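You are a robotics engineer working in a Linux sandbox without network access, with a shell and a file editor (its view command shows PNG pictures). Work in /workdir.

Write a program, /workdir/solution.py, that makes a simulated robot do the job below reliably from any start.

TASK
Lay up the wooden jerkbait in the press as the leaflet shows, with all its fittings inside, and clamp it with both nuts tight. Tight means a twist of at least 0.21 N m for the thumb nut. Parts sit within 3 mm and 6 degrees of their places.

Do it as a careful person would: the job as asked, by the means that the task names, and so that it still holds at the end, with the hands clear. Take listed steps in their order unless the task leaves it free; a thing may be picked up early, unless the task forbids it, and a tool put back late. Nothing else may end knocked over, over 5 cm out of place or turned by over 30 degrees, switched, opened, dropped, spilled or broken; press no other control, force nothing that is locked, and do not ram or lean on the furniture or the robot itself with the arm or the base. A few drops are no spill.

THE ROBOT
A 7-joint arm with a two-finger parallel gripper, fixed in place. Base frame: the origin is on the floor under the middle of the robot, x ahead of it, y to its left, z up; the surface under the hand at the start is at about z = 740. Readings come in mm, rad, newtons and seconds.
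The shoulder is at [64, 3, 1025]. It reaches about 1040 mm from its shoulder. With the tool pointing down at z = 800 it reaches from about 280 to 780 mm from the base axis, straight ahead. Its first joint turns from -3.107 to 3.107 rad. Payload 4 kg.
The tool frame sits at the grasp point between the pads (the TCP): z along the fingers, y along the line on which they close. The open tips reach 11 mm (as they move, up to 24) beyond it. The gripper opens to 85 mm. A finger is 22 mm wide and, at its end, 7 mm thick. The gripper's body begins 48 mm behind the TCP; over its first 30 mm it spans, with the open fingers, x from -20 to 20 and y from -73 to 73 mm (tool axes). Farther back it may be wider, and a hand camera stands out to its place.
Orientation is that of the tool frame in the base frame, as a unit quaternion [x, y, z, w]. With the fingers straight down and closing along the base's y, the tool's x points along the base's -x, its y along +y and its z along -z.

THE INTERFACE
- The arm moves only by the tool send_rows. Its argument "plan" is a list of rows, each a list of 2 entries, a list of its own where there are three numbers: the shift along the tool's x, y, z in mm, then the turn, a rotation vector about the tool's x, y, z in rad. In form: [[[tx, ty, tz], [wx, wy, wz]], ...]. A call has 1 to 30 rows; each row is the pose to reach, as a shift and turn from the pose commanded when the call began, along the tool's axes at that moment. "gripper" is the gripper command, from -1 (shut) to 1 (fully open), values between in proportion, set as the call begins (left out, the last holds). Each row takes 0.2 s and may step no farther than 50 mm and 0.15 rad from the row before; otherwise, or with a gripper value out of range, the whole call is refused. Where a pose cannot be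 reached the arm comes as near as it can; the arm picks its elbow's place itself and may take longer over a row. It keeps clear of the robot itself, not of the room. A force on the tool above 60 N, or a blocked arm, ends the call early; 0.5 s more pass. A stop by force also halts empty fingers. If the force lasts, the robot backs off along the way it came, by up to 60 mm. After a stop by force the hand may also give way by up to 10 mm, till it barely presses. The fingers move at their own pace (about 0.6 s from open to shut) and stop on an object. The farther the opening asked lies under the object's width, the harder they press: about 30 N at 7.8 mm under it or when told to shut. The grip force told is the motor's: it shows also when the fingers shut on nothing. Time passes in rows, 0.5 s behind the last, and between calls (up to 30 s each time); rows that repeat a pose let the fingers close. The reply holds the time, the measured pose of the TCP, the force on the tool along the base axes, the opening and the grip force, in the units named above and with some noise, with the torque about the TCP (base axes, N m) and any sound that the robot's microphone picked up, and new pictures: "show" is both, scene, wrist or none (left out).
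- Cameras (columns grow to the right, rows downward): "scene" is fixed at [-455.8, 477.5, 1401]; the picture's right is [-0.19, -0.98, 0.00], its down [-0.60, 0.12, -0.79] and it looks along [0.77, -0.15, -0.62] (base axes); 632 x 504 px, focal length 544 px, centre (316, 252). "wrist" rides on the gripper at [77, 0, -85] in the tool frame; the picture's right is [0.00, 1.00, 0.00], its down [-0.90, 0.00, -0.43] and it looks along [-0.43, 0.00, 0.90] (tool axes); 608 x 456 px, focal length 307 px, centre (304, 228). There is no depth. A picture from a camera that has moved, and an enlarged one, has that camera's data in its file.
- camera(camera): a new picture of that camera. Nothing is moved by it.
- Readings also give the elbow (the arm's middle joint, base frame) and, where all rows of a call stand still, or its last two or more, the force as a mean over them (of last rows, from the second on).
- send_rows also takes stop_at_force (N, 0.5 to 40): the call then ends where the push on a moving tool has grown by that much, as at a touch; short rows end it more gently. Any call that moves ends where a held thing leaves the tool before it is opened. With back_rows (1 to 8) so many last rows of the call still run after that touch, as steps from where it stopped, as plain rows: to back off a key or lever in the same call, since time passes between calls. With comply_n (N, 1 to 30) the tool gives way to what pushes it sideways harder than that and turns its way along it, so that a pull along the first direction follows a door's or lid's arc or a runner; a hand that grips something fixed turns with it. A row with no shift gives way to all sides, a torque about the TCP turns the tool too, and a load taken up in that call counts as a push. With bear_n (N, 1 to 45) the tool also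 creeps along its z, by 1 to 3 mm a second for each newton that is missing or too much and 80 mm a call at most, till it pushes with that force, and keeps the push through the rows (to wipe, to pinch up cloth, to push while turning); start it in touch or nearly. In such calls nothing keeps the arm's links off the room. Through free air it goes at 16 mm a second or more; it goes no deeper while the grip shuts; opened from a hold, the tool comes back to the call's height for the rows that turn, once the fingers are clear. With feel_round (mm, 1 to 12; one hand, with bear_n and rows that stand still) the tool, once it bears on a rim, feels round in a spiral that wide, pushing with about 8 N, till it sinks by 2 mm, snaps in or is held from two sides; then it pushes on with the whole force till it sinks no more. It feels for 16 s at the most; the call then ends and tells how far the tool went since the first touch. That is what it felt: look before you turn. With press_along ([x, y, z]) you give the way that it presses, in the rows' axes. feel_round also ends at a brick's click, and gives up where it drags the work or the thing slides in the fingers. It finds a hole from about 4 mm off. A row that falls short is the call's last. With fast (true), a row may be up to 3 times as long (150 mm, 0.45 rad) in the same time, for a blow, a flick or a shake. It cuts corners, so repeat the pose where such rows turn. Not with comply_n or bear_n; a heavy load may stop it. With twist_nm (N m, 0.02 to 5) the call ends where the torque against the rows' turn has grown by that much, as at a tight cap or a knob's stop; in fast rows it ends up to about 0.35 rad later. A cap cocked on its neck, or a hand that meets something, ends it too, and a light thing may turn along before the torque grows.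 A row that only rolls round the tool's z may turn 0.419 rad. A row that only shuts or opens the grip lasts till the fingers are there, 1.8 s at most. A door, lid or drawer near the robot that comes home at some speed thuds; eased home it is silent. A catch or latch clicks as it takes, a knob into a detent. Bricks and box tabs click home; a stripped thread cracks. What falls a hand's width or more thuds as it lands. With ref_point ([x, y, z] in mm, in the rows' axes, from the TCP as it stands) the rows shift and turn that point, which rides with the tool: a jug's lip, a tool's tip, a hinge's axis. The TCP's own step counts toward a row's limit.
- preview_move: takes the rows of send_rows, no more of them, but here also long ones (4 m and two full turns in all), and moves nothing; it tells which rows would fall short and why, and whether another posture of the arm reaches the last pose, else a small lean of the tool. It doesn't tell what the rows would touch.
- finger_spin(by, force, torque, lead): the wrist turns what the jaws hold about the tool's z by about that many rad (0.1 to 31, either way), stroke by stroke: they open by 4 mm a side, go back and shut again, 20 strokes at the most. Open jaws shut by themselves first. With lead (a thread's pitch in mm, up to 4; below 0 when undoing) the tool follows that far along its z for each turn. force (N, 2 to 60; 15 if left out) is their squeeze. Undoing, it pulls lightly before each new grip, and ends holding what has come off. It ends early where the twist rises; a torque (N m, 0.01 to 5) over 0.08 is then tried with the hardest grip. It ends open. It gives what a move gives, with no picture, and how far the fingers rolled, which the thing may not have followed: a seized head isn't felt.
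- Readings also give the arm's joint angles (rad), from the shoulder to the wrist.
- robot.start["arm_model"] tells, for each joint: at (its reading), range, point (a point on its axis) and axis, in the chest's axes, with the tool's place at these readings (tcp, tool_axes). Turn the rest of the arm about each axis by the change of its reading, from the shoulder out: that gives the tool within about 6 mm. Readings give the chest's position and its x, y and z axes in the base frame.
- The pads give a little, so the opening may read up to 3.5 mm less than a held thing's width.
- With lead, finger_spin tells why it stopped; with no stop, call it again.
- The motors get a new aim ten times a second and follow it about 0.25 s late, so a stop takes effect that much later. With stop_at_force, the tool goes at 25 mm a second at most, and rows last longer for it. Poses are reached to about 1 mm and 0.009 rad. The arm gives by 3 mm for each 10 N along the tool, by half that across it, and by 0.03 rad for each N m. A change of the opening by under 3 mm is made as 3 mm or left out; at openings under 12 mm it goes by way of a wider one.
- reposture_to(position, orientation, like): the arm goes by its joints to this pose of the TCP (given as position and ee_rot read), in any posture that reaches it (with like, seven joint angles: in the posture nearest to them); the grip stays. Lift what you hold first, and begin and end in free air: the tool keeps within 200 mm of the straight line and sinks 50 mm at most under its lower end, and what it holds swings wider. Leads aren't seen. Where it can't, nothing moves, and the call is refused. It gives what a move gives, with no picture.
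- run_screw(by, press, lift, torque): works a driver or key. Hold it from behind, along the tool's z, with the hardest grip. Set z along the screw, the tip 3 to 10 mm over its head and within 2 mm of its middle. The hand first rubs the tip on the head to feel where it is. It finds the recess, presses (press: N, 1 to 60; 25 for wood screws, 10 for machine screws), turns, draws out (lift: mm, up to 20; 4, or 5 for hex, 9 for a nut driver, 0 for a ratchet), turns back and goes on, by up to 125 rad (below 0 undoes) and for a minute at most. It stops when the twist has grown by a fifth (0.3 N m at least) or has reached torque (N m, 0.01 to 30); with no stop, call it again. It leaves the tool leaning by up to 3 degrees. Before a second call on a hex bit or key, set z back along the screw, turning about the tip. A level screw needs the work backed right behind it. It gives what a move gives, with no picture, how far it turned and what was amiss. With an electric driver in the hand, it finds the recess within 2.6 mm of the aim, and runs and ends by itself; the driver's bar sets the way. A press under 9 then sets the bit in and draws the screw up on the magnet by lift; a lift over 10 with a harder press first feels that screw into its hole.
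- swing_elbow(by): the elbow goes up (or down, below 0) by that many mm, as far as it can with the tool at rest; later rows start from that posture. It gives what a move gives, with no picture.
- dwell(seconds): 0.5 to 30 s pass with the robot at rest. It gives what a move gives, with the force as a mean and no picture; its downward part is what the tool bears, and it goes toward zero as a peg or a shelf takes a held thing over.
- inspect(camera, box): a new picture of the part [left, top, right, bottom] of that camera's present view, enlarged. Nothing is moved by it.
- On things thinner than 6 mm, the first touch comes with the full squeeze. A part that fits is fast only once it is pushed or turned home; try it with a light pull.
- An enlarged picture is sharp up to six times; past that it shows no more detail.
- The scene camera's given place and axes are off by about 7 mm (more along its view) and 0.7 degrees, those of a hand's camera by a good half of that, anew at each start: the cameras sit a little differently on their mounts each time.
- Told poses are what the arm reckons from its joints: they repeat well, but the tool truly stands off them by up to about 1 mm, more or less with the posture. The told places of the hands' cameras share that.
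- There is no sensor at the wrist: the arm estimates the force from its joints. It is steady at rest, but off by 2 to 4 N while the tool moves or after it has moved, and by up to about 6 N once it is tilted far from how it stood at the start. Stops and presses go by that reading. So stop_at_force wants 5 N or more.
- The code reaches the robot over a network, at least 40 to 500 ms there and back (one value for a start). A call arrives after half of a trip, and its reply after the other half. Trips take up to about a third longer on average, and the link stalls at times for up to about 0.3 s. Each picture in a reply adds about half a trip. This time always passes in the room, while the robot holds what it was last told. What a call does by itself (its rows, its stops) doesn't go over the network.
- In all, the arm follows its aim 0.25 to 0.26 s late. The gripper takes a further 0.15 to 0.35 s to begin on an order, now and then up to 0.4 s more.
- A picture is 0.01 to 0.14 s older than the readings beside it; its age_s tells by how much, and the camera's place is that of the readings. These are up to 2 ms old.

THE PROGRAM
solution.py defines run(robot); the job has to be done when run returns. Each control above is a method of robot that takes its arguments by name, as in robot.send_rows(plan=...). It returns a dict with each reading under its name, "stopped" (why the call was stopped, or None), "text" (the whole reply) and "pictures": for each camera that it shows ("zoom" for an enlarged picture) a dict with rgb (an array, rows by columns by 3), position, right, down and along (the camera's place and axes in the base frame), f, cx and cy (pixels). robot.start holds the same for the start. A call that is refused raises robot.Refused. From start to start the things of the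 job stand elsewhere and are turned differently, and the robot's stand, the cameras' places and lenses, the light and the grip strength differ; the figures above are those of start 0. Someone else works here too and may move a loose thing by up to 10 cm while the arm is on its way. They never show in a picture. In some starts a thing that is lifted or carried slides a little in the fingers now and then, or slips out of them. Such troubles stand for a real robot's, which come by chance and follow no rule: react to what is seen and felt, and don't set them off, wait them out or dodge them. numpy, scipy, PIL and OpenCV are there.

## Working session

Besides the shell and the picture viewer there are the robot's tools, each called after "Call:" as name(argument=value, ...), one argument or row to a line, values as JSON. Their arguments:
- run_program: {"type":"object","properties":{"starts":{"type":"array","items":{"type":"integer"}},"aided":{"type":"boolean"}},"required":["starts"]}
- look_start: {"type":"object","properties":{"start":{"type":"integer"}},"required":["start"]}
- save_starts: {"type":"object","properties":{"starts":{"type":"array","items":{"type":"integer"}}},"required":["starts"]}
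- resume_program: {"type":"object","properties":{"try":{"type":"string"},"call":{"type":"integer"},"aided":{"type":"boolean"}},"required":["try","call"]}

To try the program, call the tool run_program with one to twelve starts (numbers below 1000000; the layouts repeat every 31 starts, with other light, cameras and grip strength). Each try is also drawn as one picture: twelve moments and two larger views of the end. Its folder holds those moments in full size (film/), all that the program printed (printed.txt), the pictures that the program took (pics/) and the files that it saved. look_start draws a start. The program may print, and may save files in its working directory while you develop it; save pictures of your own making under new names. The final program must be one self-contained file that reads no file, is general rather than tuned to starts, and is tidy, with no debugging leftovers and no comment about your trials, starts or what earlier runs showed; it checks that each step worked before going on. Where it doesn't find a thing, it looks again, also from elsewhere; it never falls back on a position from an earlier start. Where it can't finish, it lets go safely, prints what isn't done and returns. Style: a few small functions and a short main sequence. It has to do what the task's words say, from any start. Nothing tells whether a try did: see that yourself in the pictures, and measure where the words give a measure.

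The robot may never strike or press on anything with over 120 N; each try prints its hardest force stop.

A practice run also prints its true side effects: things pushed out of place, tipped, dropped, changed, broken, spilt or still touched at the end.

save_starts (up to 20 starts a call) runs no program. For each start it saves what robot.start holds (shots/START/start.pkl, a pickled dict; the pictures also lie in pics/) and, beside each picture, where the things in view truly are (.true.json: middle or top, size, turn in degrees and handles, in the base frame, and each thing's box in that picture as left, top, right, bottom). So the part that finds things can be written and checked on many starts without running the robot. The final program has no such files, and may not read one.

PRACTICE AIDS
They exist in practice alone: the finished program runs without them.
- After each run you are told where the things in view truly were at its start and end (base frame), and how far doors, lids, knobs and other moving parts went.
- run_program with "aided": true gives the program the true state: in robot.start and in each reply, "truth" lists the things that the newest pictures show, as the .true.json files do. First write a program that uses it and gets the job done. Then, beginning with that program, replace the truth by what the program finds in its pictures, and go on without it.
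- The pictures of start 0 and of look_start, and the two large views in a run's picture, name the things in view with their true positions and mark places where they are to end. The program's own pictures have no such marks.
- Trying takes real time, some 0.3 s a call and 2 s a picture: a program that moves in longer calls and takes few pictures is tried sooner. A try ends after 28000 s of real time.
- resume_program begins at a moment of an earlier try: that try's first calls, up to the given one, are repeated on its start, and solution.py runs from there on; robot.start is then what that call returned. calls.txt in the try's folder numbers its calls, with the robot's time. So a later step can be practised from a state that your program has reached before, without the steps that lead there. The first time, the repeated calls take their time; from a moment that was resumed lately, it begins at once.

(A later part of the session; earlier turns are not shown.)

View /workdir/dev/m_scene0.png

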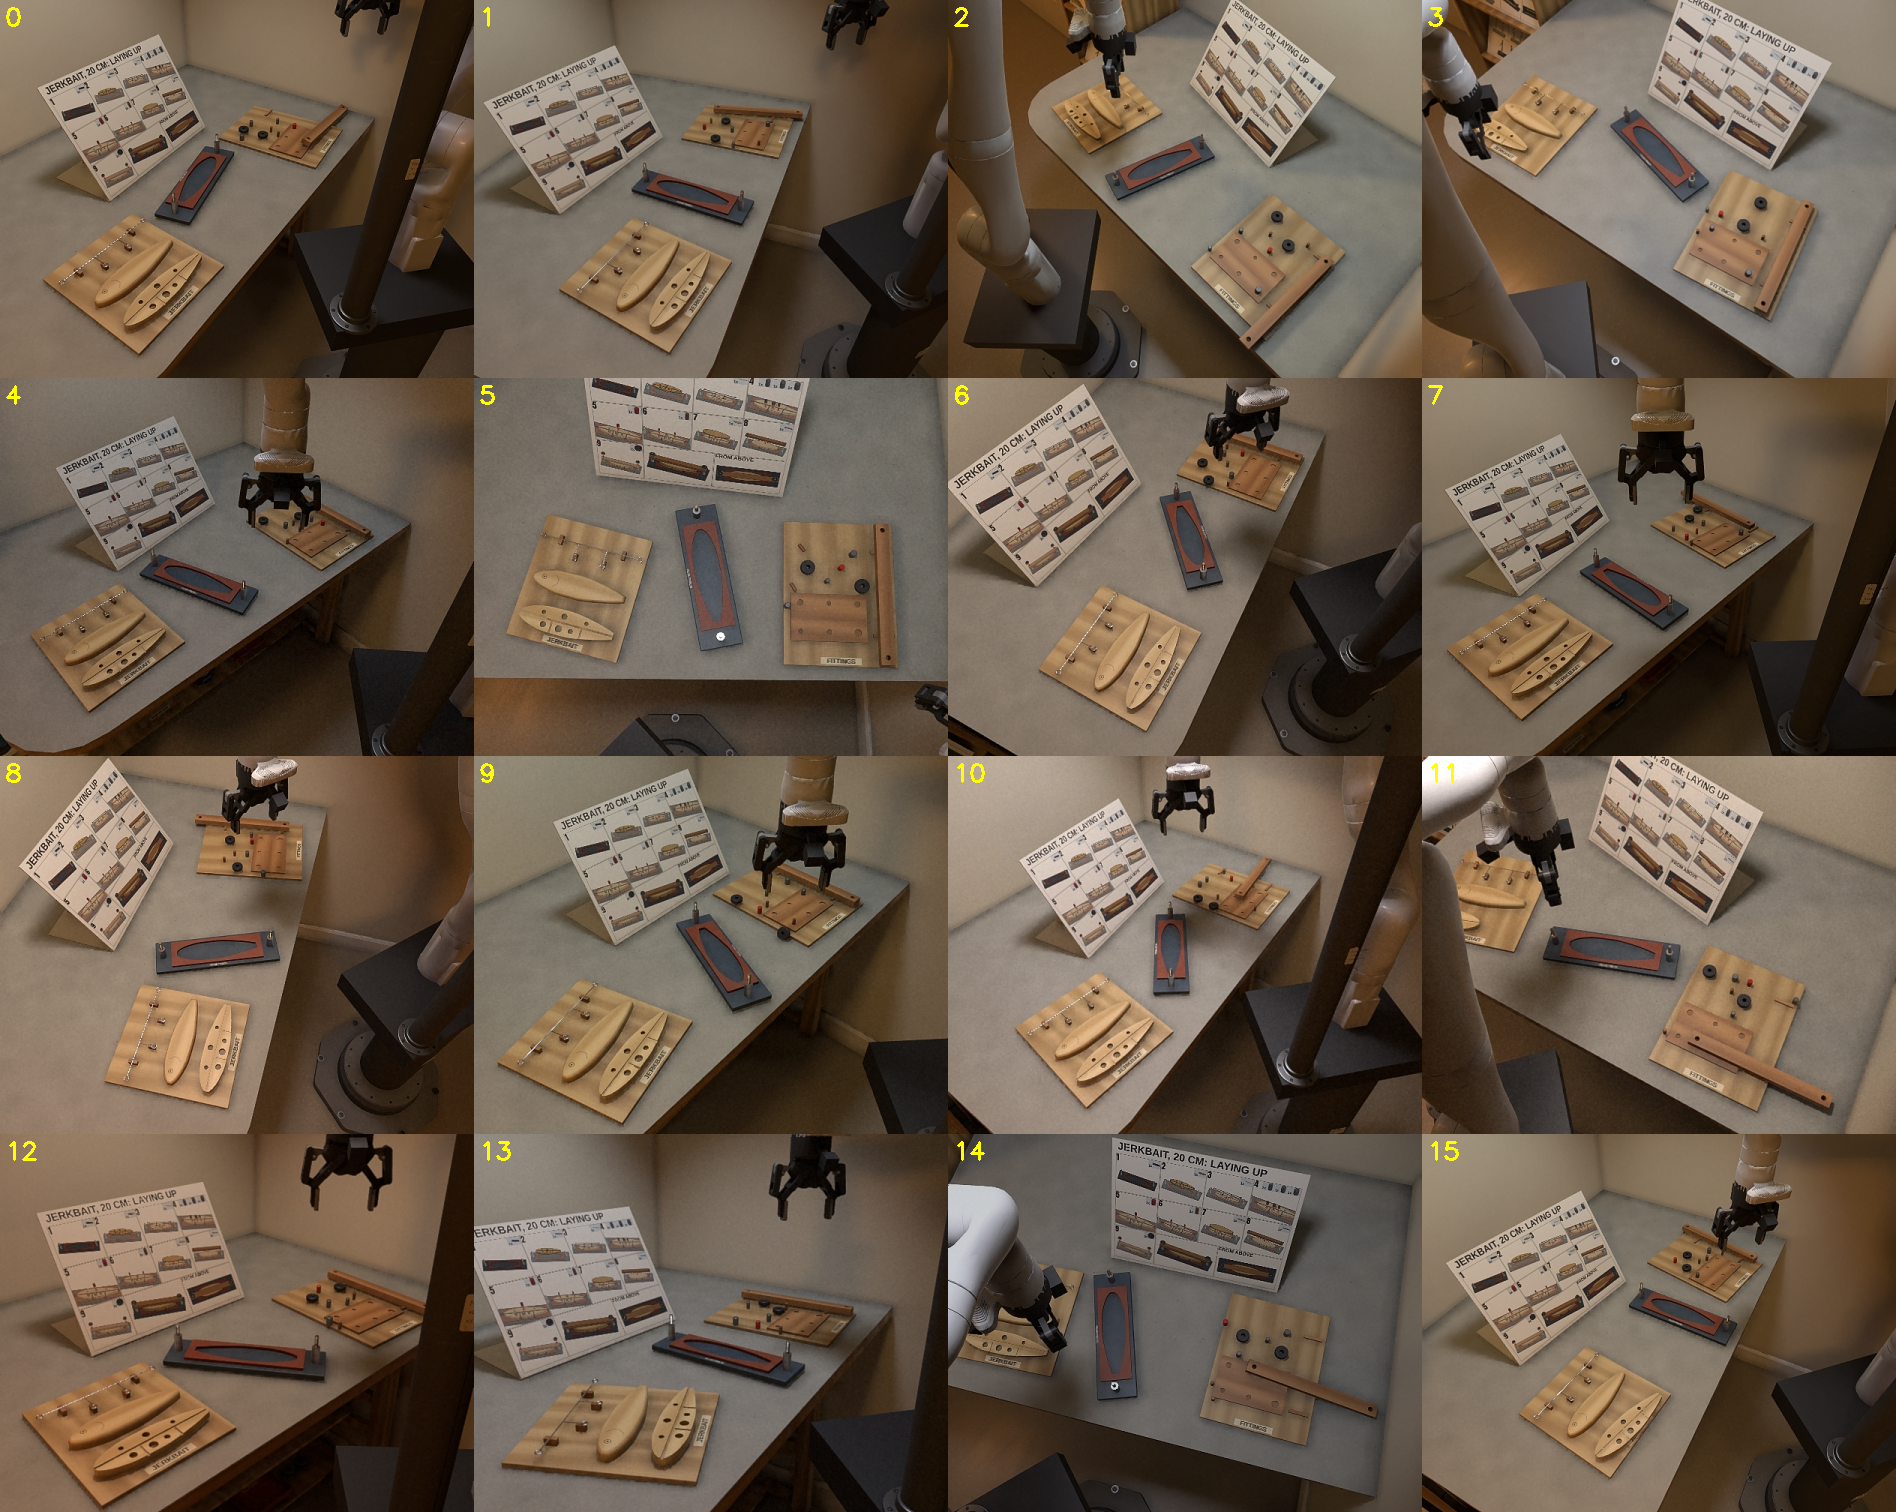

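View /workdir/dev/m_scene1.png

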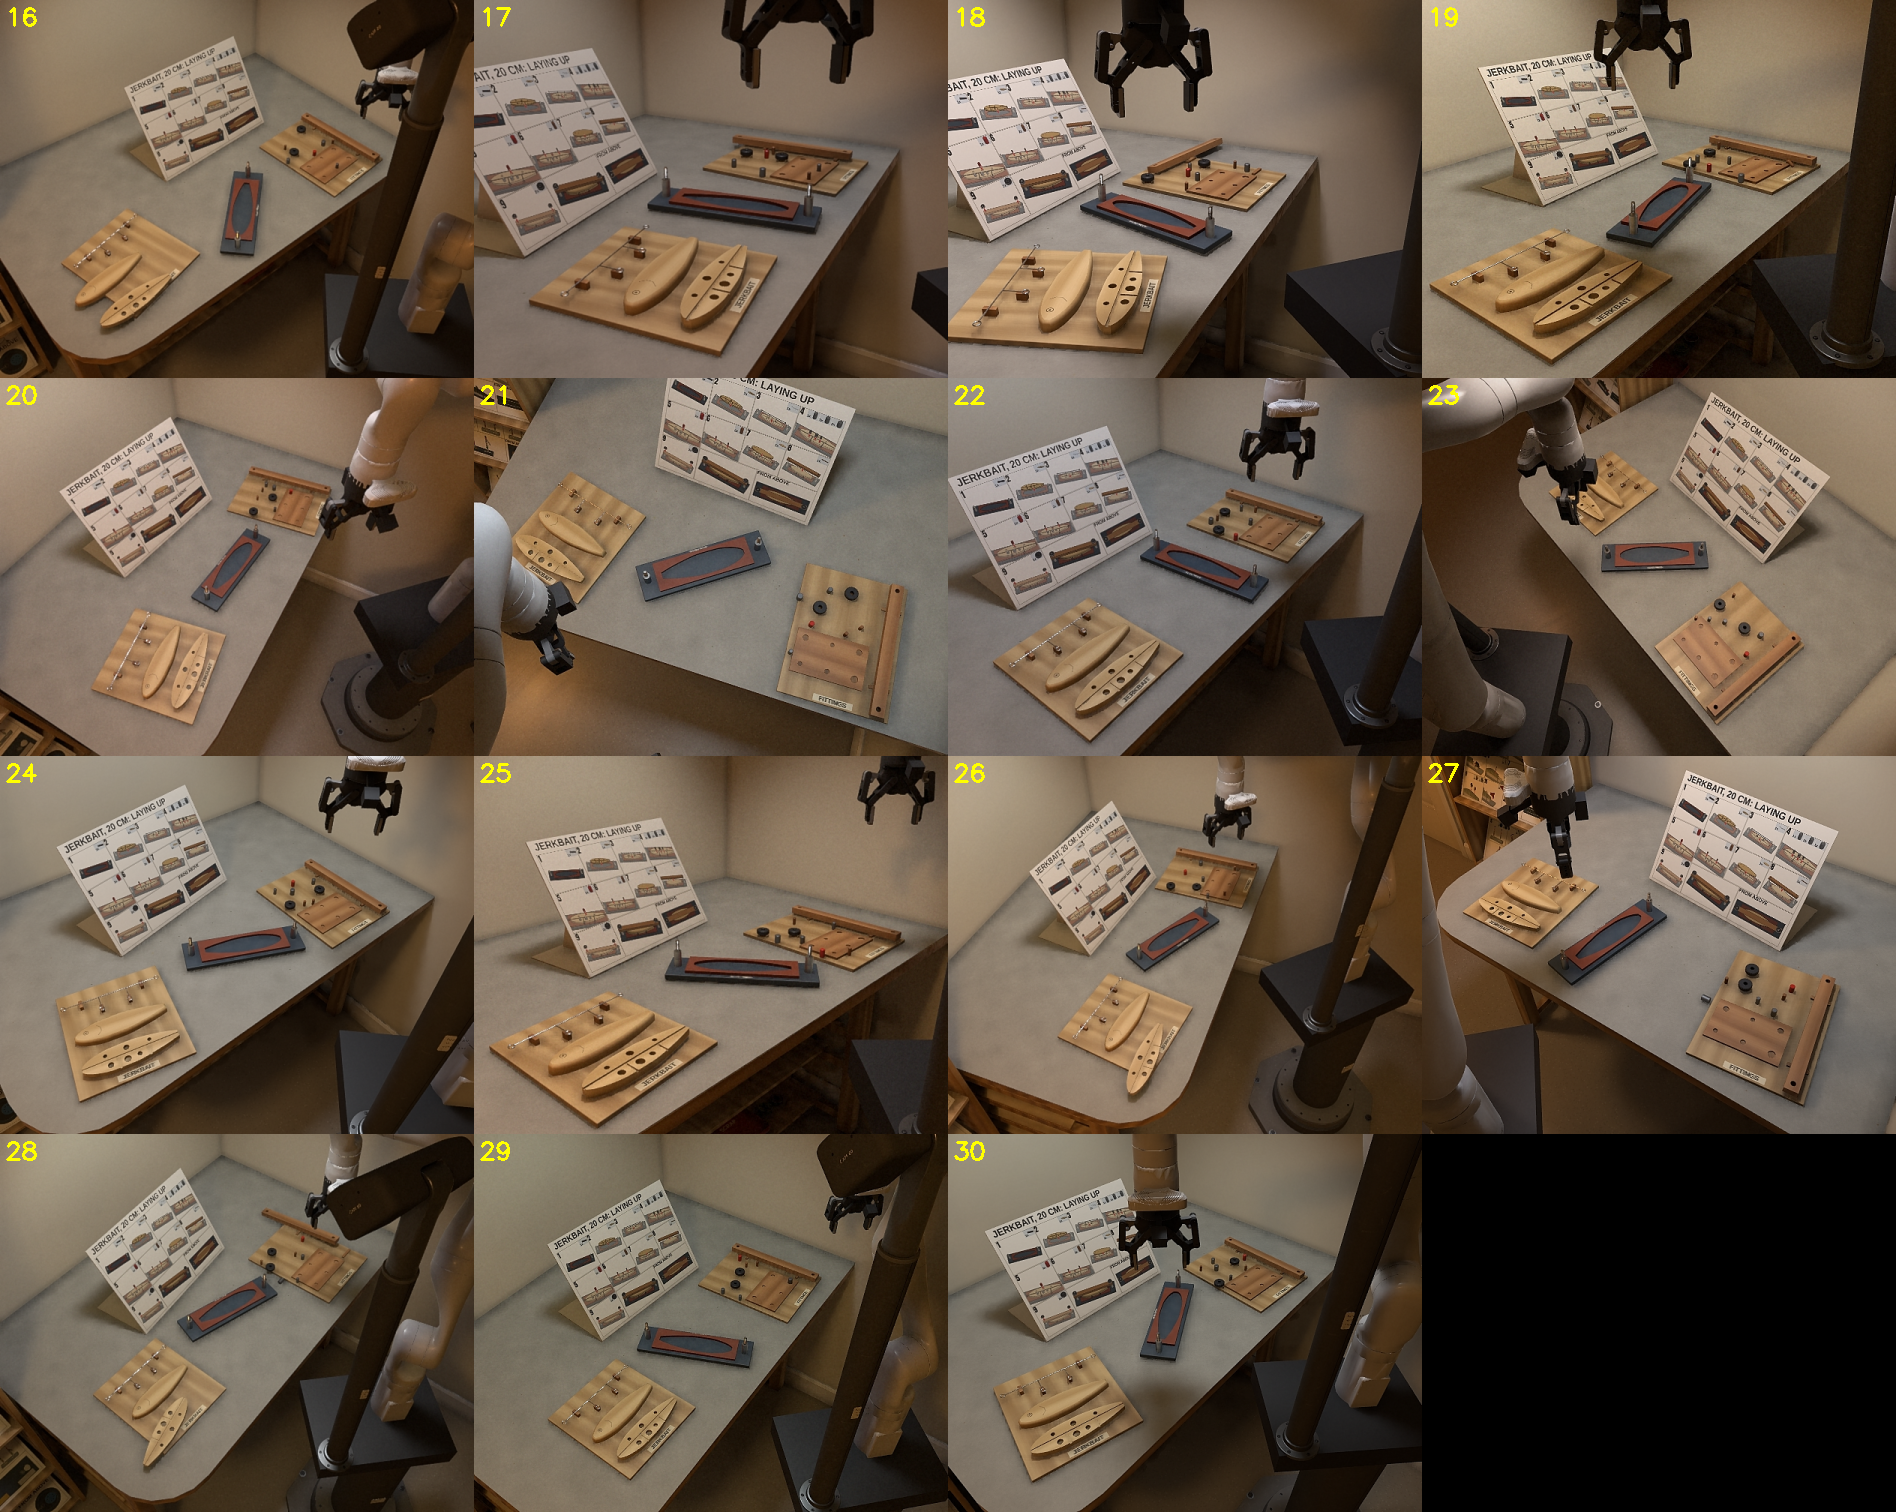

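```bash
cd /workdir && cat > dev/lay2.py <<'E'
import pickle, numpy as np, cv2, json
from collections import Counter
for s in range(31):
    t=json.load(open(f'shots/{s}/pics/000_scene.true.json'))['things']
    out=[]
    for x in t:
        n=x['name']
        if n in('glue press','grooved lure half','clamp bar','plain lure half','wire harness'):
            out.append(f"{n[:7]}{[int(v) for v in x['centre']]} y{int(x['yaw'])}"+(f" t{x['tilt']}" if x['tilt'] else ''))
    print(s,' '.join(out))
    c=Counter(x['name'] for x in t)
    odd=[(x['name'],x['centre'],x['tilt'],x['size']) for x in t if ('weight' in x['name'] and 'board' not in x['name'] or 'dowel' in x['name'] or 'rattle' in x['name'] or 'nut' in x['name']) and (x['tilt'] or x['foot_top_z'][0]!=749)]
    print('      ',odd, {k:v for k,v in c.items() if k not in ('glue press','grooved lure half','clamp bar','plain lure half','wire harness','weights board') and v!=(2 if k in('thumb nut','beech dowel') else 1)}, set(c)-{'glue press','grooved lure half','clamp bar','plain lure half','wire harness','weights board','thumb nut','beech dowel','red rattle','small lead weight','medium lead weight','large lead weight'})
E
python3 dev/lay2.py
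```

```text
0 glue pr[386, 406, 777] y150 grooved[50, 509, 757] y-47 wire ha[161, 614, 762] y-47 plain l[108, 564, 757] y-47 clamp b[590, -20, 761] y135 t13
       [('red rattle', [592.0, 83.0, 761.0], 0, [12.0, 12.0, 20.0])] {} set()
1 glue pr[389, 461, 777] y-139 grooved[126, 590, 757] y-54 wire ha[250, 678, 762] y-54 plain l[191, 636, 757] y-54 clamp b[693, 92, 763] y-122
       [('large lead weight', [607.0, 104.0, 761.0], 0, [14.0, 14.0, 20.0]), ('beech dowel', [521.0, 187.0, 761.0], 0, [8.0, 8.0, 20.0])] {'beech dowel': 1} set()
2 glue pr[330, 357, 777] y29 grooved[78, 528, 757] y-51 wire ha[197, 623, 762] y-51 plain l[141, 578, 757] y-51 clamp b[644, -30, 763] y42
       [('large lead weight', [576.0, -9.0, 761.0], 0, [14.0, 14.0, 20.0])] {} {'jerkbait board', 'jerkbait leaflet'}
3 glue pr[389, 526, 777] y-62 grooved[-25, 664, 757] y-44 wire ha[117, 747, 762] y-43 plain l[67, 694, 757] y-43 clamp b[623, 185, 763] y50
       [('large lead weight', [526.0, 156.0, 761.0], 0, [14.0, 14.0, 20.0]), ('medium lead weight', [473.0, 279.0, 761.0], 0, [12.0, 12.0, 20.0])] {} {'jerkbait board'}
4 glue pr[339, 594, 777] y-113 grooved[90, 709, 757] y-41 wire ha[190, 824, 762] y-41 plain l[143, 769, 757] y-41 clamp b[672, 228, 763] y45
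       [('red rattle', [615.0, 249.0, 761.0], 0, [12.0, 12.0, 20.0])] {} set()
5 glue pr[475, 323, 777] y-124 grooved[193, 453, 757] y-59 wire ha[325, 531, 762] y-59 plain l[262, 494, 757] y-59 clamp b[712, 36, 763] y44
       [('beech dowel', [663.0, 225.0, 753.0], 90, [8.0, 8.0, 20.0]), ('beech dowel', [587.0, 179.0, 753.0], 90, [8.0, 8.0, 20.0])] {} set()
6 glue pr[369, 416, 777] y-5 grooved[56, 601, 757] y-47 wire ha[168, 705, 762] y-47 plain l[115, 655, 757] y-47 clamp b[633, 114, 763] y43
       [] {} set()
7 glue pr[346, 482, 777] y44 grooved[111, 635, 757] y-42 wire ha[212, 749, 762] y-42 plain l[164, 695, 757] y-42 clamp b[742, 206, 762] y-139 t2
       [('large lead weight', [586.0, 152.0, 761.0], 0, [14.0, 14.0, 20.0])] {} {'jerkbait board'}
8 glue pr[367, 458, 777] y-112 grooved[141, 576, 757] y-41 wire ha[242, 690, 762] y-41 plain l[194, 636, 757] y-41 clamp b[756, 161, 763] y53
       [] {} {'jerkbait leaflet'}
9 glue pr[412, 478, 777] y21 grooved[150, 645, 757] y-30 wire ha[226, 778, 762] y-30 plain l[190, 715, 757] y-30 clamp b[697, 219, 763] y42
       [('medium lead weight', [642.0, 243.0, 761.0], 0, [12.0, 12.0, 20.0]), ('beech dowel', [517.0, 292.0, 761.0], 0, [8.0, 8.0, 20.0]), ('thumb nut', [484.0, 320.0, 753.0], 58, [30.0, 30.0, 17.0])] {} set()
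10 glue pr[340, 374, 777] y171 grooved[47, 537, 757] y-54 wire ha[170, 627, 762] y-54 plain l[111, 584, 757] y-54 clamp b[638, 38, 759] y-38 t4
       [] {} {'jerkbait leaflet'}
11 glue pr[334, 407, 777] y-26 grooved[-45, 607, 757] y155 wire ha[108, 708, 762] y-29 plain l[72, 645, 757] y-29 clamp b[551, 51, 763] y-43
       [] {} {'jerkbait board'}
12 glue pr[404, 362, 777] y82 grooved[145, 490, 757] y-45 wire ha[254, 598, 762] y-45 plain l[202, 547, 757] y-45 clamp b[716, 47, 763] y41
       [] {} set()
13 glue pr[423, 289, 777] y-136 grooved[182, 427, 757] y-21 wire ha[238, 569, 762] y-21 plain l[211, 502, 757] y-21 clamp b[694, 30, 763] y47
       [] {} set()
14 glue pr[400, 390, 777] y-115 grooved[172, 492, 757] y-43 wire ha[275, 603, 762] y-43 plain l[226, 550, 757] y-43 clamp b[716, 46, 759] y129 t4
       [] {} {'jerkbait board'}
15 glue pr[449, 366, 777] y-137 grooved[153, 600, 757] y-60 wire ha[288, 704, 762] y-51 plain l[232, 658, 757] y-51 clamp b[732, 125, 763] y-148
       [('medium lead weight', [589.0, 261.0, 761.0], 0, [12.0, 12.0, 20.0])] {} set()
16 glue pr[357, 441, 777] y-2 grooved[34, 672, 757] y-42 wire ha[202, 777, 762] y-32 plain l[92, 755, 757] y-37 clamp b[696, 157, 763] y49
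       [('small lead weight', [554.0, 169.0, 761.0], 0, [9.0, 9.0, 20.0])] {} set()
17 glue pr[444, 402, 777] y55 grooved[193, 511, 757] y-39 wire ha[289, 630, 762] y-39 plain l[244, 574, 757] y-39 clamp b[732, 158, 763] y-135
       [('small lead weight', [570.0, 163.0, 761.0], 0, [9.0, 9.0, 20.0]), ('beech dowel', [530.0, 208.0, 761.0], 0, [8.0, 8.0, 20.0])] {} {'jerkbait board'}
18 glue pr[415, 364, 777] y-147 grooved[184, 478, 757] y-26 wire ha[250, 615, 762] y-26 plain l[219, 550, 757] y-26 clamp b[747, 168, 760] y125 t13
       [] {} {'jerkbait board'}
19 glue pr[381, 325, 777] y146 grooved[81, 479, 757] y-47 wire ha[193, 582, 762] y-47 plain l[139, 533, 757] y-47 clamp b[680, 23, 763] y40
       [('beech dowel', [572.0, -17.0, 758.0], 49, [8.0, 8.0, 20.0])] {} {'jerkbait board'}
20 glue pr[378, 530, 777] y131 grooved[97, 722, 757] y-35 wire ha[185, 847, 762] y-35 plain l[143, 787, 757] y-35 clamp b[683, 228, 763] y51
       [('red rattle', [624.0, 243.0, 761.0], 0, [12.0, 12.0, 20.0])] {} set()
21 glue pr[437, 541, 777] y171 grooved[120, 718, 757] y-60 wire ha[252, 794, 762] y-60 plain l[189, 758, 757] y-60 clamp b[704, 177, 763] y46
       [] {} set()
22 glue pr[361, 407, 777] y-129 grooved[40, 598, 757] y-44 wire ha[147, 707, 762] y-44 plain l[96, 655, 757] y-44 clamp b[631, 166, 763] y48
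       [] {} set()
23 glue pr[369, 473, 777] y7 grooved[123, 647, 757] y-41 wire ha[222, 763, 762] y-41 plain l[175, 708, 757] y-41 clamp b[651, 157, 763] y43
       [] {} {'jerkbait board'}
24 glue pr[389, 447, 777] y109 grooved[54, 645, 757] y-58 wire ha[183, 726, 762] y-58 plain l[121, 687, 757] y-58 clamp b[669, 172, 763] y44
       [] {} set()
25 glue pr[409, 379, 777] y-97 grooved[90, 548, 757] y-40 wire ha[187, 665, 762] y-40 plain l[141, 609, 757] y-40 clamp b[676, 106, 763] y45
       [] {} set()
26 glue pr[384, 393, 777] y-72 grooved[22, 630, 757] y-43 wire ha[205, 676, 762] y-52 plain l[148, 632, 757] y-52 clamp b[672, 95, 763] y45
       [('beech dowel', [489.0, 159.0, 761.0], 0, [8.0, 8.0, 20.0])] {} {'jerkbait leaflet'}
27 glue pr[356, 419, 777] y-147 grooved[115, 549, 757] y-44 wire ha[220, 660, 762] y-44 plain l[170, 607, 757] y-44 clamp b[722, 68, 763] y51
       [('large lead weight', [537.0, 198.0, 747.0], 90, [14.0, 14.0, 20.0])] {} {'jerkbait board'}
28 glue pr[439, 381, 777] y118 grooved[54, 584, 757] y148 wire ha[226, 645, 762] y-46 plain l[174, 595, 757] y-46 clamp b[756, 101, 762] y-135 t5
       [('large lead weight', [527.0, 203.0, 747.0], 90, [14.0, 14.0, 20.0])] {} set()
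29 glue pr[421, 365, 777] y68 grooved[175, 519, 757] y-46 wire ha[285, 624, 762] y-46 plain l[233, 574, 757] y-46 clamp b[727, 60, 763] y47
       [('large lead weight', [629.0, 35.0, 761.0], 0, [14.0, 14.0, 20.0])] {'beech dowel': 1} set()
30 glue pr[341, 412, 777] y166 grooved[-5, 613, 757] y-60 wire ha[128, 689, 762] y-60 plain l[65, 653, 757] y-60 clamp b[600, 99, 763] y41
       [] {'beech dowel': 1} {'jerkbait board', 'jerkbait leaflet'}
```

```bash
cd /workdir && cat > dev/lay3.py <<'E'
import pickle, numpy as np, cv2, json
for s in range(31):
    t=json.load(open(f'shots/{s}/pics/000_scene.true.json'))['things']
    d=pickle.load(open(f'shots/{s}/start.pkl','rb'))
    am=d['arm_model']
    sh=np.array(am['point'][1])+d['chest position']
    r={x['name'][:6]:int(np.hypot(*(np.array(x['centre'])-sh)[:2])) for x in t if x['name'] in('glue press','grooved lure half','clamp bar','wire harness')}
    print(s,d['chest position'],am['point'][0],am['axis'][0],d['position'],d['ee_rot'],r, d['joint angles'])
E
python3 dev/lay3.py
```

```text
0 [-0.0, -0.0, 1024.7] [60.0, 0.0, -128.4] [0.0, 0.0, 1.0] [459.6, -12.7, 1086.3] [0.0, 1.0, 0.0, -0.001] {'glue p': 515, 'groove': 506, 'wire h': 618, 'clamp ': 526} [2.204, -0.777, 1.342, 1.515, 0.77, 1.772, 2.382]
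1 [-0.1, 0.0, 1024.7] [60.0, 0.0, -128.4] [0.0, 0.0, 1.0] [434.3, 14.4, 1066.5] [0.001, 1.0, -0.001, 0.0] {'glue p': 561, 'groove': 590, 'wire h': 700, 'clamp ': 634} [2.171, -0.696, 1.379, 1.646, 0.684, 1.635, 2.344]
2 [-0.2, 0.1, 1024.8] [60.0, 0.0, -128.4] [0.0, 0.0, 1.0] [238.8, 416.5, 1014.8] [0.0, 1.0, 0.0, 0.0] {'glue p': 446, 'groove': 530, 'wire h': 638, 'clamp ': 579} [1.14, 0.372, -0.031, 1.497, 0.012, 1.272, 1.969]
3 [0.1, 0.0, 1024.7] [60.0, 0.0, -128.4] [0.0, 0.0, 1.0] [27.2, 454.5, 1009.3] [0.001, 1.0, 0.001, 0.0] {'glue p': 617, 'groove': 669, 'wire h': 748, 'clamp ': 587} [1.639, 0.38, -0.002, 1.504, 0.0, 1.257, 1.499]
4 [0.0, -0.0, 1024.7] [60.0, 0.0, -128.4] [0.0, 0.0, 1.0] [223.4, 402.3, 1032.0] [0.001, 1.0, 0.0, 0.0] {'glue p': 656, 'groove': 711, 'wire h': 835, 'clamp ': 649} [1.143, 0.318, -0.052, 1.522, 0.016, 1.302, 1.943]
5 [0.1, -0.2, 1024.9] [60.0, 0.0, -128.4] [0.0, 0.0, 1.0] [528.3, -124.0, 1022.6] [0.0, 1.0, 0.001, -0.001] {'glue p': 528, 'groove': 477, 'wire h': 597, 'clamp ': 652} [0.159, 0.489, 0.686, 1.384, -0.309, 1.379, -2.615]
6 [0.1, 0.2, 1024.9] [60.0, 0.0, -128.4] [0.0, 0.0, 1.0] [331.1, 318.9, 1036.4] [0.0, 1.0, 0.0, 0.0] {'glue p': 518, 'groove': 604, 'wire h': 715, 'clamp ': 580} [0.831, 0.279, -0.042, 1.56, 0.012, 1.304, 2.265]
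7 [-0.0, -0.0, 1024.9] [60.0, 0.0, -128.4] [0.0, 0.0, 1.0] [204.1, 412.0, 1082.7] [0.0, 1.0, 0.002, 0.0] {'glue p': 559, 'groove': 638, 'wire h': 765, 'clamp ': 708} [1.223, 0.297, -0.01, 1.384, 0.003, 1.457, 1.908]
8 [0.1, 0.2, 1024.8] [60.0, 0.0, -128.4] [0.0, 0.0, 1.0] [448.6, 307.1, 1043.7] [0.0, 1.0, 0.001, 0.001] {'glue p': 553, 'groove': 585, 'wire h': 717, 'clamp ': 712} [0.571, 0.463, -0.157, 1.272, 0.07, 1.412, 2.417]
9 [-0.1, 0.0, 1024.8] [60.0, 0.0, -128.4] [0.0, 0.0, 1.0] [284.9, 360.5, 1016.9] [0.001, 1.0, -0.001, 0.0] {'glue p': 593, 'groove': 653, 'wire h': 797, 'clamp ': 670} [1.0, 0.307, -0.014, 1.585, 0.005, 1.251, 2.124]
10 [-0.2, -0.1, 1024.6] [60.0, 0.0, -128.4] [0.0, 0.0, 1.0] [439.3, 319.4, 1053.4] [0.0, 1.0, 0.0, 0.0] {'glue p': 468, 'groove': 541, 'wire h': 640, 'clamp ': 576} [0.677, 0.454, -0.033, 1.244, 0.016, 1.442, 2.433]
11 [-0.1, -0.2, 1024.9] [60.0, 0.0, -128.4] [0.0, 0.0, 1.0] [242.0, 390.9, 1063.4] [0.0, 1.0, 0.0, 0.0] {'glue p': 490, 'groove': 619, 'wire h': 711, 'clamp ': 489} [1.117, 0.293, -0.019, 1.452, 0.005, 1.396, 2.004]
12 [0.1, 0.0, 1024.9] [60.0, 0.0, -128.4] [0.0, 0.0, 1.0] [415.9, 196.8, 1052.3] [0.0, 1.0, 0.001, 0.001] {'glue p': 503, 'groove': 502, 'wire h': 633, 'clamp ': 657} [0.035, 0.3, -0.63, 1.545, 0.18, 1.353, 2.459]
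13 [-0.1, 0.0, 1024.8] [60.0, 0.0, -128.4] [0.0, 0.0, 1.0] [442.6, 125.7, 1026.6] [0.0, 1.0, 0.0, 0.0] {'glue p': 468, 'groove': 449, 'wire h': 601, 'clamp ': 637} [-0.421, 0.438, -1.077, 1.609, 0.394, 1.332, 2.429]
14 [-0.1, -0.1, 1024.8] [60.0, 0.0, -128.4] [0.0, 0.0, 1.0] [304.7, 344.1, 1082.1] [0.0, 1.0, 0.0, 0.0] {'glue p': 517, 'groove': 506, 'wire h': 641, 'clamp ': 653} [0.929, 0.267, -0.028, 1.429, 0.007, 1.445, 2.185]
15 [-0.1, 0.0, 1024.7] [60.0, 0.0, -128.4] [0.0, 0.0, 1.0] [377.1, 262.6, 1028.2] [0.0, 1.0, 0.0, 0.0] {'glue p': 535, 'groove': 611, 'wire h': 743, 'clamp ': 682} [0.487, 0.283, -0.267, 1.595, 0.077, 1.274, 2.374]
16 [0.0, -0.1, 1024.9] [60.0, 0.0, -128.4] [0.0, 0.0, 1.0] [449.2, 97.6, 1036.5] [0.001, 1.0, 0.0, 0.0] {'glue p': 537, 'groove': 677, 'wire h': 795, 'clamp ': 658} [-0.513, 0.44, -1.114, 1.59, 0.4, 1.365, 2.494]
17 [0.1, 0.1, 1024.8] [60.0, 0.0, -128.4] [0.0, 0.0, 1.0] [86.5, 466.3, 1049.9] [0.0, 1.0, -0.001, 0.0] {'glue p': 552, 'groove': 526, 'wire h': 668, 'clamp ': 684} [1.548, 0.384, 0.056, 1.365, -0.021, 1.396, 1.648]
18 [0.1, 0.1, 1024.9] [60.0, 0.0, -128.4] [0.0, 0.0, 1.0] [173.9, 425.6, 1027.0] [0.0, 1.0, 0.0, 0.0] {'glue p': 505, 'groove': 493, 'wire h': 643, 'clamp ': 702} [1.316, 0.333, 0.016, 1.513, -0.005, 1.293, 1.841]
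19 [-0.1, -0.0, 1024.8] [60.0, 0.0, -128.4] [0.0, 0.0, 1.0] [256.1, 381.7, 1018.4] [0.0, 1.0, 0.0, -0.001] {'glue p': 455, 'groove': 481, 'wire h': 598, 'clamp ': 615} [1.075, 0.316, -0.024, 1.569, 0.007, 1.258, 2.042]
20 [-0.0, 0.1, 1024.8] [60.0, 0.0, -128.4] [0.0, 0.0, 1.0] [157.3, 341.9, 1094.1] [0.0, 1.0, 0.0, 0.0] {'glue p': 616, 'groove': 724, 'wire h': 856, 'clamp ': 659} [1.288, 0.103, -0.002, 1.593, 0.0, 1.443, 1.852]
21 [-0.1, 0.1, 1024.8] [60.0, 0.0, -128.4] [0.0, 0.0, 1.0] [133.1, 422.9, 1095.3] [0.001, 1.0, 0.0, 0.0] {'glue p': 657, 'groove': 720, 'wire h': 816, 'clamp ': 663} [1.414, 0.278, 0.026, 1.372, -0.007, 1.492, 1.751]
22 [0.0, -0.0, 1024.9] [60.0, 0.0, -128.4] [0.0, 0.0, 1.0] [327.5, 268.1, 1002.5] [0.001, 1.0, 0.0, 0.001] {'glue p': 507, 'groove': 602, 'wire h': 715, 'clamp ': 592} [0.785, 0.213, 0.003, 1.763, 0.0, 1.164, 2.358]
23 [-0.1, -0.1, 1024.8] [60.0, 0.0, -128.4] [0.0, 0.0, 1.0] [213.4, 407.2, 1058.5] [0.0, 1.0, 0.0, 0.0] {'glue p': 564, 'groove': 651, 'wire h': 781, 'clamp ': 607} [1.173, 0.307, -0.047, 1.45, 0.014, 1.384, 1.922]
24 [0.1, -0.0, 1024.9] [60.0, 0.0, -128.4] [0.0, 0.0, 1.0] [395.0, 234.2, 1101.0] [0.001, 1.0, 0.0, 0.001] {'glue p': 558, 'groove': 650, 'wire h': 741, 'clamp ': 632} [0.276, 0.258, -0.449, 1.408, 0.113, 1.497, 2.421]
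25 [-0.1, 0.1, 1024.9] [60.0, 0.0, -128.4] [0.0, 0.0, 1.0] [518.0, 70.0, 1042.8] [0.0, 1.0, 0.0, 0.0] {'glue p': 520, 'groove': 553, 'wire h': 682, 'clamp ': 628} [-0.482, 0.616, -1.143, 1.37, 0.555, 1.499, 2.517]
26 [0.0, 0.0, 1024.9] [60.0, 0.0, -128.4] [0.0, 0.0, 1.0] [453.6, 188.1, 1002.2] [0.0, 1.0, 0.0, 0.0] {'glue p': 513, 'groove': 636, 'wire h': 696, 'clamp ': 620} [-0.045, 0.436, -0.721, 1.564, 0.298, 1.253, 2.419]
27 [-0.0, -0.1, 1024.7] [60.0, 0.0, -128.4] [0.0, 0.0, 1.0] [285.7, 360.5, 1049.5] [0.0, 1.0, 0.0, 0.0] {'glue p': 512, 'groove': 554, 'wire h': 681, 'clamp ': 661} [0.979, 0.286, -0.037, 1.506, 0.01, 1.347, 2.124]
28 [-0.1, -0.1, 1024.8] [60.0, 0.0, -128.4] [0.0, 0.0, 1.0] [431.3, 103.9, 1059.9] [0.0, 1.0, 0.001, 0.0] {'glue p': 542, 'groove': 588, 'wire h': 671, 'clamp ': 706} [-0.565, 0.407, -1.204, 1.578, 0.382, 1.422, 2.473]
29 [0.0, -0.1, 1024.8] [60.0, 0.0, -128.4] [0.0, 0.0, 1.0] [538.0, -75.5, 1008.9] [0.0, 1.0, 0.0, -0.001] {'glue p': 516, 'groove': 536, 'wire h': 667, 'clamp ': 668} [0.274, 0.499, 0.702, 1.419, -0.321, 1.34, -2.704]
30 [0.1, 0.0, 1024.7] [60.0, 0.0, -128.4] [0.0, 0.0, 1.0] [157.3, 432.2, 1046.1] [0.0, 1.0, 0.0, 0.0] {'glue p': 496, 'groove': 618, 'wire h': 693, 'clamp ': 544} [1.283, 0.332, -0.091, 1.456, 0.03, 1.354, 1.766]
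```

```bash
cd /workdir && grep -h -o '"name": "jerkbait leaflet[^}]*}' shots/*/pics/000_scene.true.json; cat > dev/lib0.py <<'E'
import numpy as np, cv2, pickle, os, sys
from scipy.spatial.transform import Rotation as Rot
def down(yaw_deg):
    # tool x points along yaw
    a=np.radians(yaw_deg); x=np.array([np.cos(a),np.sin(a),0]); z=np.array([0,0,-1.]); return np.c_[x,np.cross(z,x),z]
class Arm:
    def __init__(s,robot):
        s.r=robot; s.last=robot.start; s.p=np.array(robot.start['position'],float); s.R=Rot.from_quat(robot.start['ee_rot']).as_matrix(); s.n=0
    def go(s,p,R=None,step=45,**kw):
        R=s.R if R is None else R; p=np.array(p,float)
        d=s.R.T@(p-s.p); w=Rot.from_matrix(s.R.T@R).as_rotvec()
        n=int(max(1,np.ceil(np.linalg.norm(d)/step),np.ceil(np.linalg.norm(w)/0.14)))
        plan=[[(d*k/n).tolist(),(w*k/n).tolist()] for k in range(1,n+1)]
        s.last=s.r.send_rows(plan=plan[:30],**kw); s.p,s.R=p,R
        print('go',np.round(p,1),'->',s.last['position'],s.last['stopped'],s.last['joint angles'])
        return s.last
    def save(s,name,pic,extra=None):
        pickle.dump(dict(pic=pic,extra=extra,pos=s.last['position'],rot=s.last['ee_rot']),open(name+'.pkl','wb')); cv2.imwrite(name+'.png',pic['rgb'][...,::-1])
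E
cat > solution.py <<'E'
import sys; sys.path.insert(0,'/workdir/dev')
from lib0 import *
def run(robot):
    print(os.getcwd(), robot.start.keys())
    a=Arm(robot)
    r=robot.inspect(camera='scene',box=[130,0,470,170]); print(r['text'])
    a.save('leaf_scene',r['pictures']['zoom'])
    print({k:v for k,v in r['pictures']['zoom'].items() if k!='rgb'}, r['pictures']['zoom']['rgb'].shape)
    print(robot.start.get('truth'))
    a.go([450,280,1020],down(180+44))
    # camera looks toward the leaflet
    R=down(180+44)@Rot.from_rotvec([0,-0.55,0]).as_matrix()
    r=a.go([540,400,930],R,show='both'); print(r['text'])
    a.save('leaf_w',r['pictures']['wrist'])
    for i,b in enumerate([[100,40,304,200],[304,40,508,200],[100,170,304,330],[304,170,508,330]]):
        r=robot.inspect(camera='wrist',box=b); a.save(f'leaf_z{i}',r['pictures']['zoom'])
        print({k:v for k,v in r['pictures']['zoom'].items() if k!='rgb'}, r['pictures']['zoom']['rgb'].shape, r['clock'])
E
```

```text
"name": "jerkbait leaflet", "centre": [579.0, 546.0, 873.0], "size": [420.0, 193.0, 265.0], "yaw": -38.0, "tilt": 0, "foot_top_z": [740.0, 1005.0], "box": [94, 56, 288, 271]}
"name": "jerkbait leaflet", "centre": [606.0, 588.0, 873.0], "size": [420.0, 193.0, 265.0], "yaw": -56.0, "tilt": 0, "foot_top_z": [740.0, 1005.0], "box": [322, 0, 518, 224]}
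"name": "jerkbait leaflet", "centre": [631.0, 547.0, 873.0], "size": [420.0, 193.0, 265.0], "yaw": -51.0, "tilt": 0, "foot_top_z": [740.0, 1005.0], "box": [108, 60, 278, 267]}
"name": "jerkbait leaflet", "centre": [487.0, 646.0, 873.0], "size": [420.0, 193.0, 265.0], "yaw": -46.0, "tilt": 0, "foot_top_z": [740.0, 1005.0], "box": [48, 59, 284, 278]}
"name": "jerkbait leaflet", "centre": [718.0, 602.0, 873.0], "size": [420.0, 193.0, 265.0], "yaw": -46.0, "tilt": 0, "foot_top_z": [740.0, 1005.0], "box": [25, 3, 232, 261]}
```

Call:
run_program(
  starts=[5],
  aided=true,
)

```text
start 5: the program crashed; ended at 6 s after 4 calls; force stops 0; side effects: none; picture: runs/004_start5/film.png
truly, at the start (base frame, mm): glue press middle [475.0, 323.0, 777.0], turned -124.0 degrees; grooved lure half middle [193.0, 453.0, 757.0], turned -59.0 degrees; wire harness middle [325.0, 531.0, 762.0], turned -59.0 degrees; large lead weight middle [729.0, 138.0, 759.0], turned -85.0 degrees; medium lead weight middle [547.0, 161.0, 759.0], turned -112.0 degrees; small lead weight middle [646.0, 137.0, 759.0], turned -155.0 degrees; red rattle middle [689.0, 135.0, 759.0], turned 93.0 degrees; beech dowel middle [663.0, 225.0, 753.0], turned -8.0 degrees; beech dowel middle [587.0, 179.0, 753.0], turned 166.0 degrees; plain lure half middle [262.0, 494.0, 757.0], turned -59.0 degrees; clamp bar middle [712.0, 36.0, 763.0], turned 44.0 degrees; thumb nut middle [638.0, 186.0, 757.0], turned -46.0 degrees; thumb nut middle [690.0, 77.0, 757.0], turned -34.0 degrees; weights board middle [650.0, 101.0, 747.0], turned -46.0 degrees
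truly, at the end (base frame, mm): glue press middle [475.0, 323.0, 777.0], turned -124.0 degrees; grooved lure half middle [193.0, 453.0, 757.0], turned -59.0 degrees; wire harness middle [325.0, 531.0, 762.0], turned -59.0 degrees; large lead weight middle [729.0, 138.0, 759.0], turned -85.0 degrees; medium lead weight middle [547.0, 161.0, 759.0], turned -112.0 degrees; small lead weight middle [646.0, 137.0, 759.0], turned -155.0 degrees; red rattle middle [689.0, 135.0, 759.0], turned 93.0 degrees; beech dowel middle [663.0, 225.0, 753.0], turned -8.0 degrees; beech dowel middle [587.0, 179.0, 753.0], turned 166.0 degrees; plain lure half middle [262.0, 494.0, 757.0], turned -59.0 degrees; clamp bar middle [712.0, 36.0, 763.0], turned 44.0 degrees; thumb nut middle [638.0, 186.0, 757.0], turned -46.0 degrees; thumb nut middle [690.0, 77.0, 757.0], turned -34.0 degrees; jerkbait leaflet middle [664.0, 560.0, 873.0], turned -51.0 degrees; jerkbait board middle [266.0, 496.0, 750.0], turned -59.0 degrees; weights board middle [650.0, 101.0, 747.0], turned -46.0 degrees
 'yaw': -112.0, 'tilt': 0, 'foot_top_z': [749.0, 769.0]}, {'name': 'small lead weight', 'centre': [646.0, 137.0, 759.0], 'size': [9.0, 9.0, 20.0], 'yaw': -155.0, 'tilt': 0, 'foot_top_z': [749.0, 769.0]}, {'name': 'red rattle', 'centre': [689.0, 135.0, 759.0], 'size': [12.0, 12.0, 20.0], 'yaw': 93.0, 'tilt': 0, 'foot_top_z': [749.0, 769.0]}, {'name': 'beech dowel', 'centre': [663.0, 225.0, 753.0], 'size': [8.0, 8.0, 20.0], 'yaw': -8.0, 'tilt': 90, 'foot_top_z': [748.0, 758.0]}, {'name': 'beech dowel', 'centre': [587.0, 179.0, 753.0], 'size': [8.0, 8.0, 20.0], 'yaw': 166.0, 'tilt': 90, 'foot_top_z': [748.0, 758.0]}, {'name': 'plain lure half', 'centre': [262.0, 494.0, 757.0], 'size': [200.0, 54.0, 17.0],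 'yaw': -59.0, 'tilt': 0, 'foot_top_z': [749.0, 766.0]}, {'name': 'clamp bar', 'centre': [712.0, 36.0, 763.0], 'size': [300.0, 28.0, 16.0], 'yaw': 44.0, 'tilt': 0, 'foot_top_z': [755.0, 771.0]}, {'name': 'thumb nut', 'centre': [638.0, 186.0, 757.0], 'size': [30.0, 30.0, 17.0], 'yaw': -46.0, 'tilt': 0, 'foot_top_z': [749.0, 766.0]}, {'name': 'thumb nut', 'centre': [690.0, 77.0, 757.0], 'size': [30.0, 30.0, 17.0], 'yaw': -34.0, 'tilt': 0, 'foot_top_z': [749.0, 766.0]}, {'name': 'weights board', 'centre': [650.0, 101.0, 747.0], 'size': [240.0, 310.0, 15.0], 'yaw': -46.0, 'tilt': 0, 'foot_top_z': [740.0, 755.0]}]
go [ 450.  280. 1020.] -> [450.8, 279.2, 1019.8] None [0.873, 0.442, 0.398, 1.401, -0.171, 1.333, -2.848]
go [540. 400. 930.] -> [540.5, 399.9, 930.2] None [1.016, 0.572, 0.532, 1.705, -0.806, 0.496, -2.367]
clock: 5.7
position: [540.5, 399.9, 930.2]
ee_rot: [-0.362, 0.892, 0.102, 0.25]
force: [-0.8, -1.1, 0.7]
moment: [0.02, 0.2, 0.11]
grip_width: 85.2
finger_force: 0.1
joint angles: [1.016, 0.572, 0.532, 1.705, -0.806, 0.496, -2.367]
elbow: [186.9, 193.0, 1377.0]
joints allow a turn about the tool's z of: [0.873, -6.283]
chest position: [0.1, -0.2, 1024.9]
chest axes: [[1.0, 0.0, 0.0], [0.0, 1.0, 0.0], [0.0, 0.0, 1.0]]
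Traceback (most recent call last):
  File "solution.py", line 17, in run
    print({k:v for k,v in r['pictures']['zoom'].items() if k!='rgb'}, r['pictures']['zoom']['rgb'].shape, r['clock'])
                                                                                                          ~^^^^^^^^^
KeyError: 'clock'
```

```bash
cd /workdir && ls -R runs/004_start5; head -c 900 runs/004_start5/printed.txt; cat runs/004_start5/calls.txt
```

```text
runs/004_start5:
calls.txt
film
film.png
leaf_scene.pkl
leaf_scene.png
leaf_w.pkl
leaf_w.png
leaf_z0.pkl
leaf_z0.png
pics
printed.txt
solution.py

runs/004_start5/film:
00_0s.png
01_0s.png
02_0s.png
03_6s.png
04_6s.png
05_6s.png
06_6s.png
07_6s.png
08_6s.png
09_6s.png
10_6s.png
11_6s.png

runs/004_start5/pics:
000_scene.json
000_scene.png
000_wrist.json
000_wrist.png
001_zoom.json
001_zoom.png
003_scene.json
003_scene.png
003_wrist.json
003_wrist.png
004_zoom.json
004_zoom.png
/workdir/runs/004_start5 dict_keys(['stopped', 'text', 'clock', 'position', 'ee_rot', 'force', 'moment', 'grip_width', 'finger_force', 'joint angles', 'elbow', 'chest position', 'chest axes', 'truth', 'pictures', 'arm_model'])
1.86 times; it has an f, cx and cy of its own
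{'position': array([ 320. ,  166.8, 1799.9]), 'right': array([ 0.7087, -0.7055,  0.    ]), 'down': array([-0.6903, -0.6934, -0.2065]), 'along': array([ 0.1457,  0.1464, -0.9784]), 'f': 1217.7, 'cx': 345.7, 'cy': 468.4, 'age_s': 0.034} (504, 632, 3)
[{'name': 'glue press', 'centre': [475.0, 323.0, 777.0], 'size': [310.0, 90.0, 73.0], 'yaw': -124.0, 'tilt': 0, 'foot_top_z': [740.0, 813.0]}, {'name': 'grooved lure half', 'centre': [193.0, 453.0, 757.0], 'size': [200.0, 54.0, 17.0], 'yaw': -59.0, 'tilt': 0, 'foot_top_z': [749.0, 766.0]}, {'name': 'wire harness', 'centre': [325.0, 531.0, 762.0], 'size': [227.0, 46.0, 2.0], '1 0.1 s inspect
2 3.4 s send_rows
3 5.7 s send_rows
4 5.8 s inspect
```

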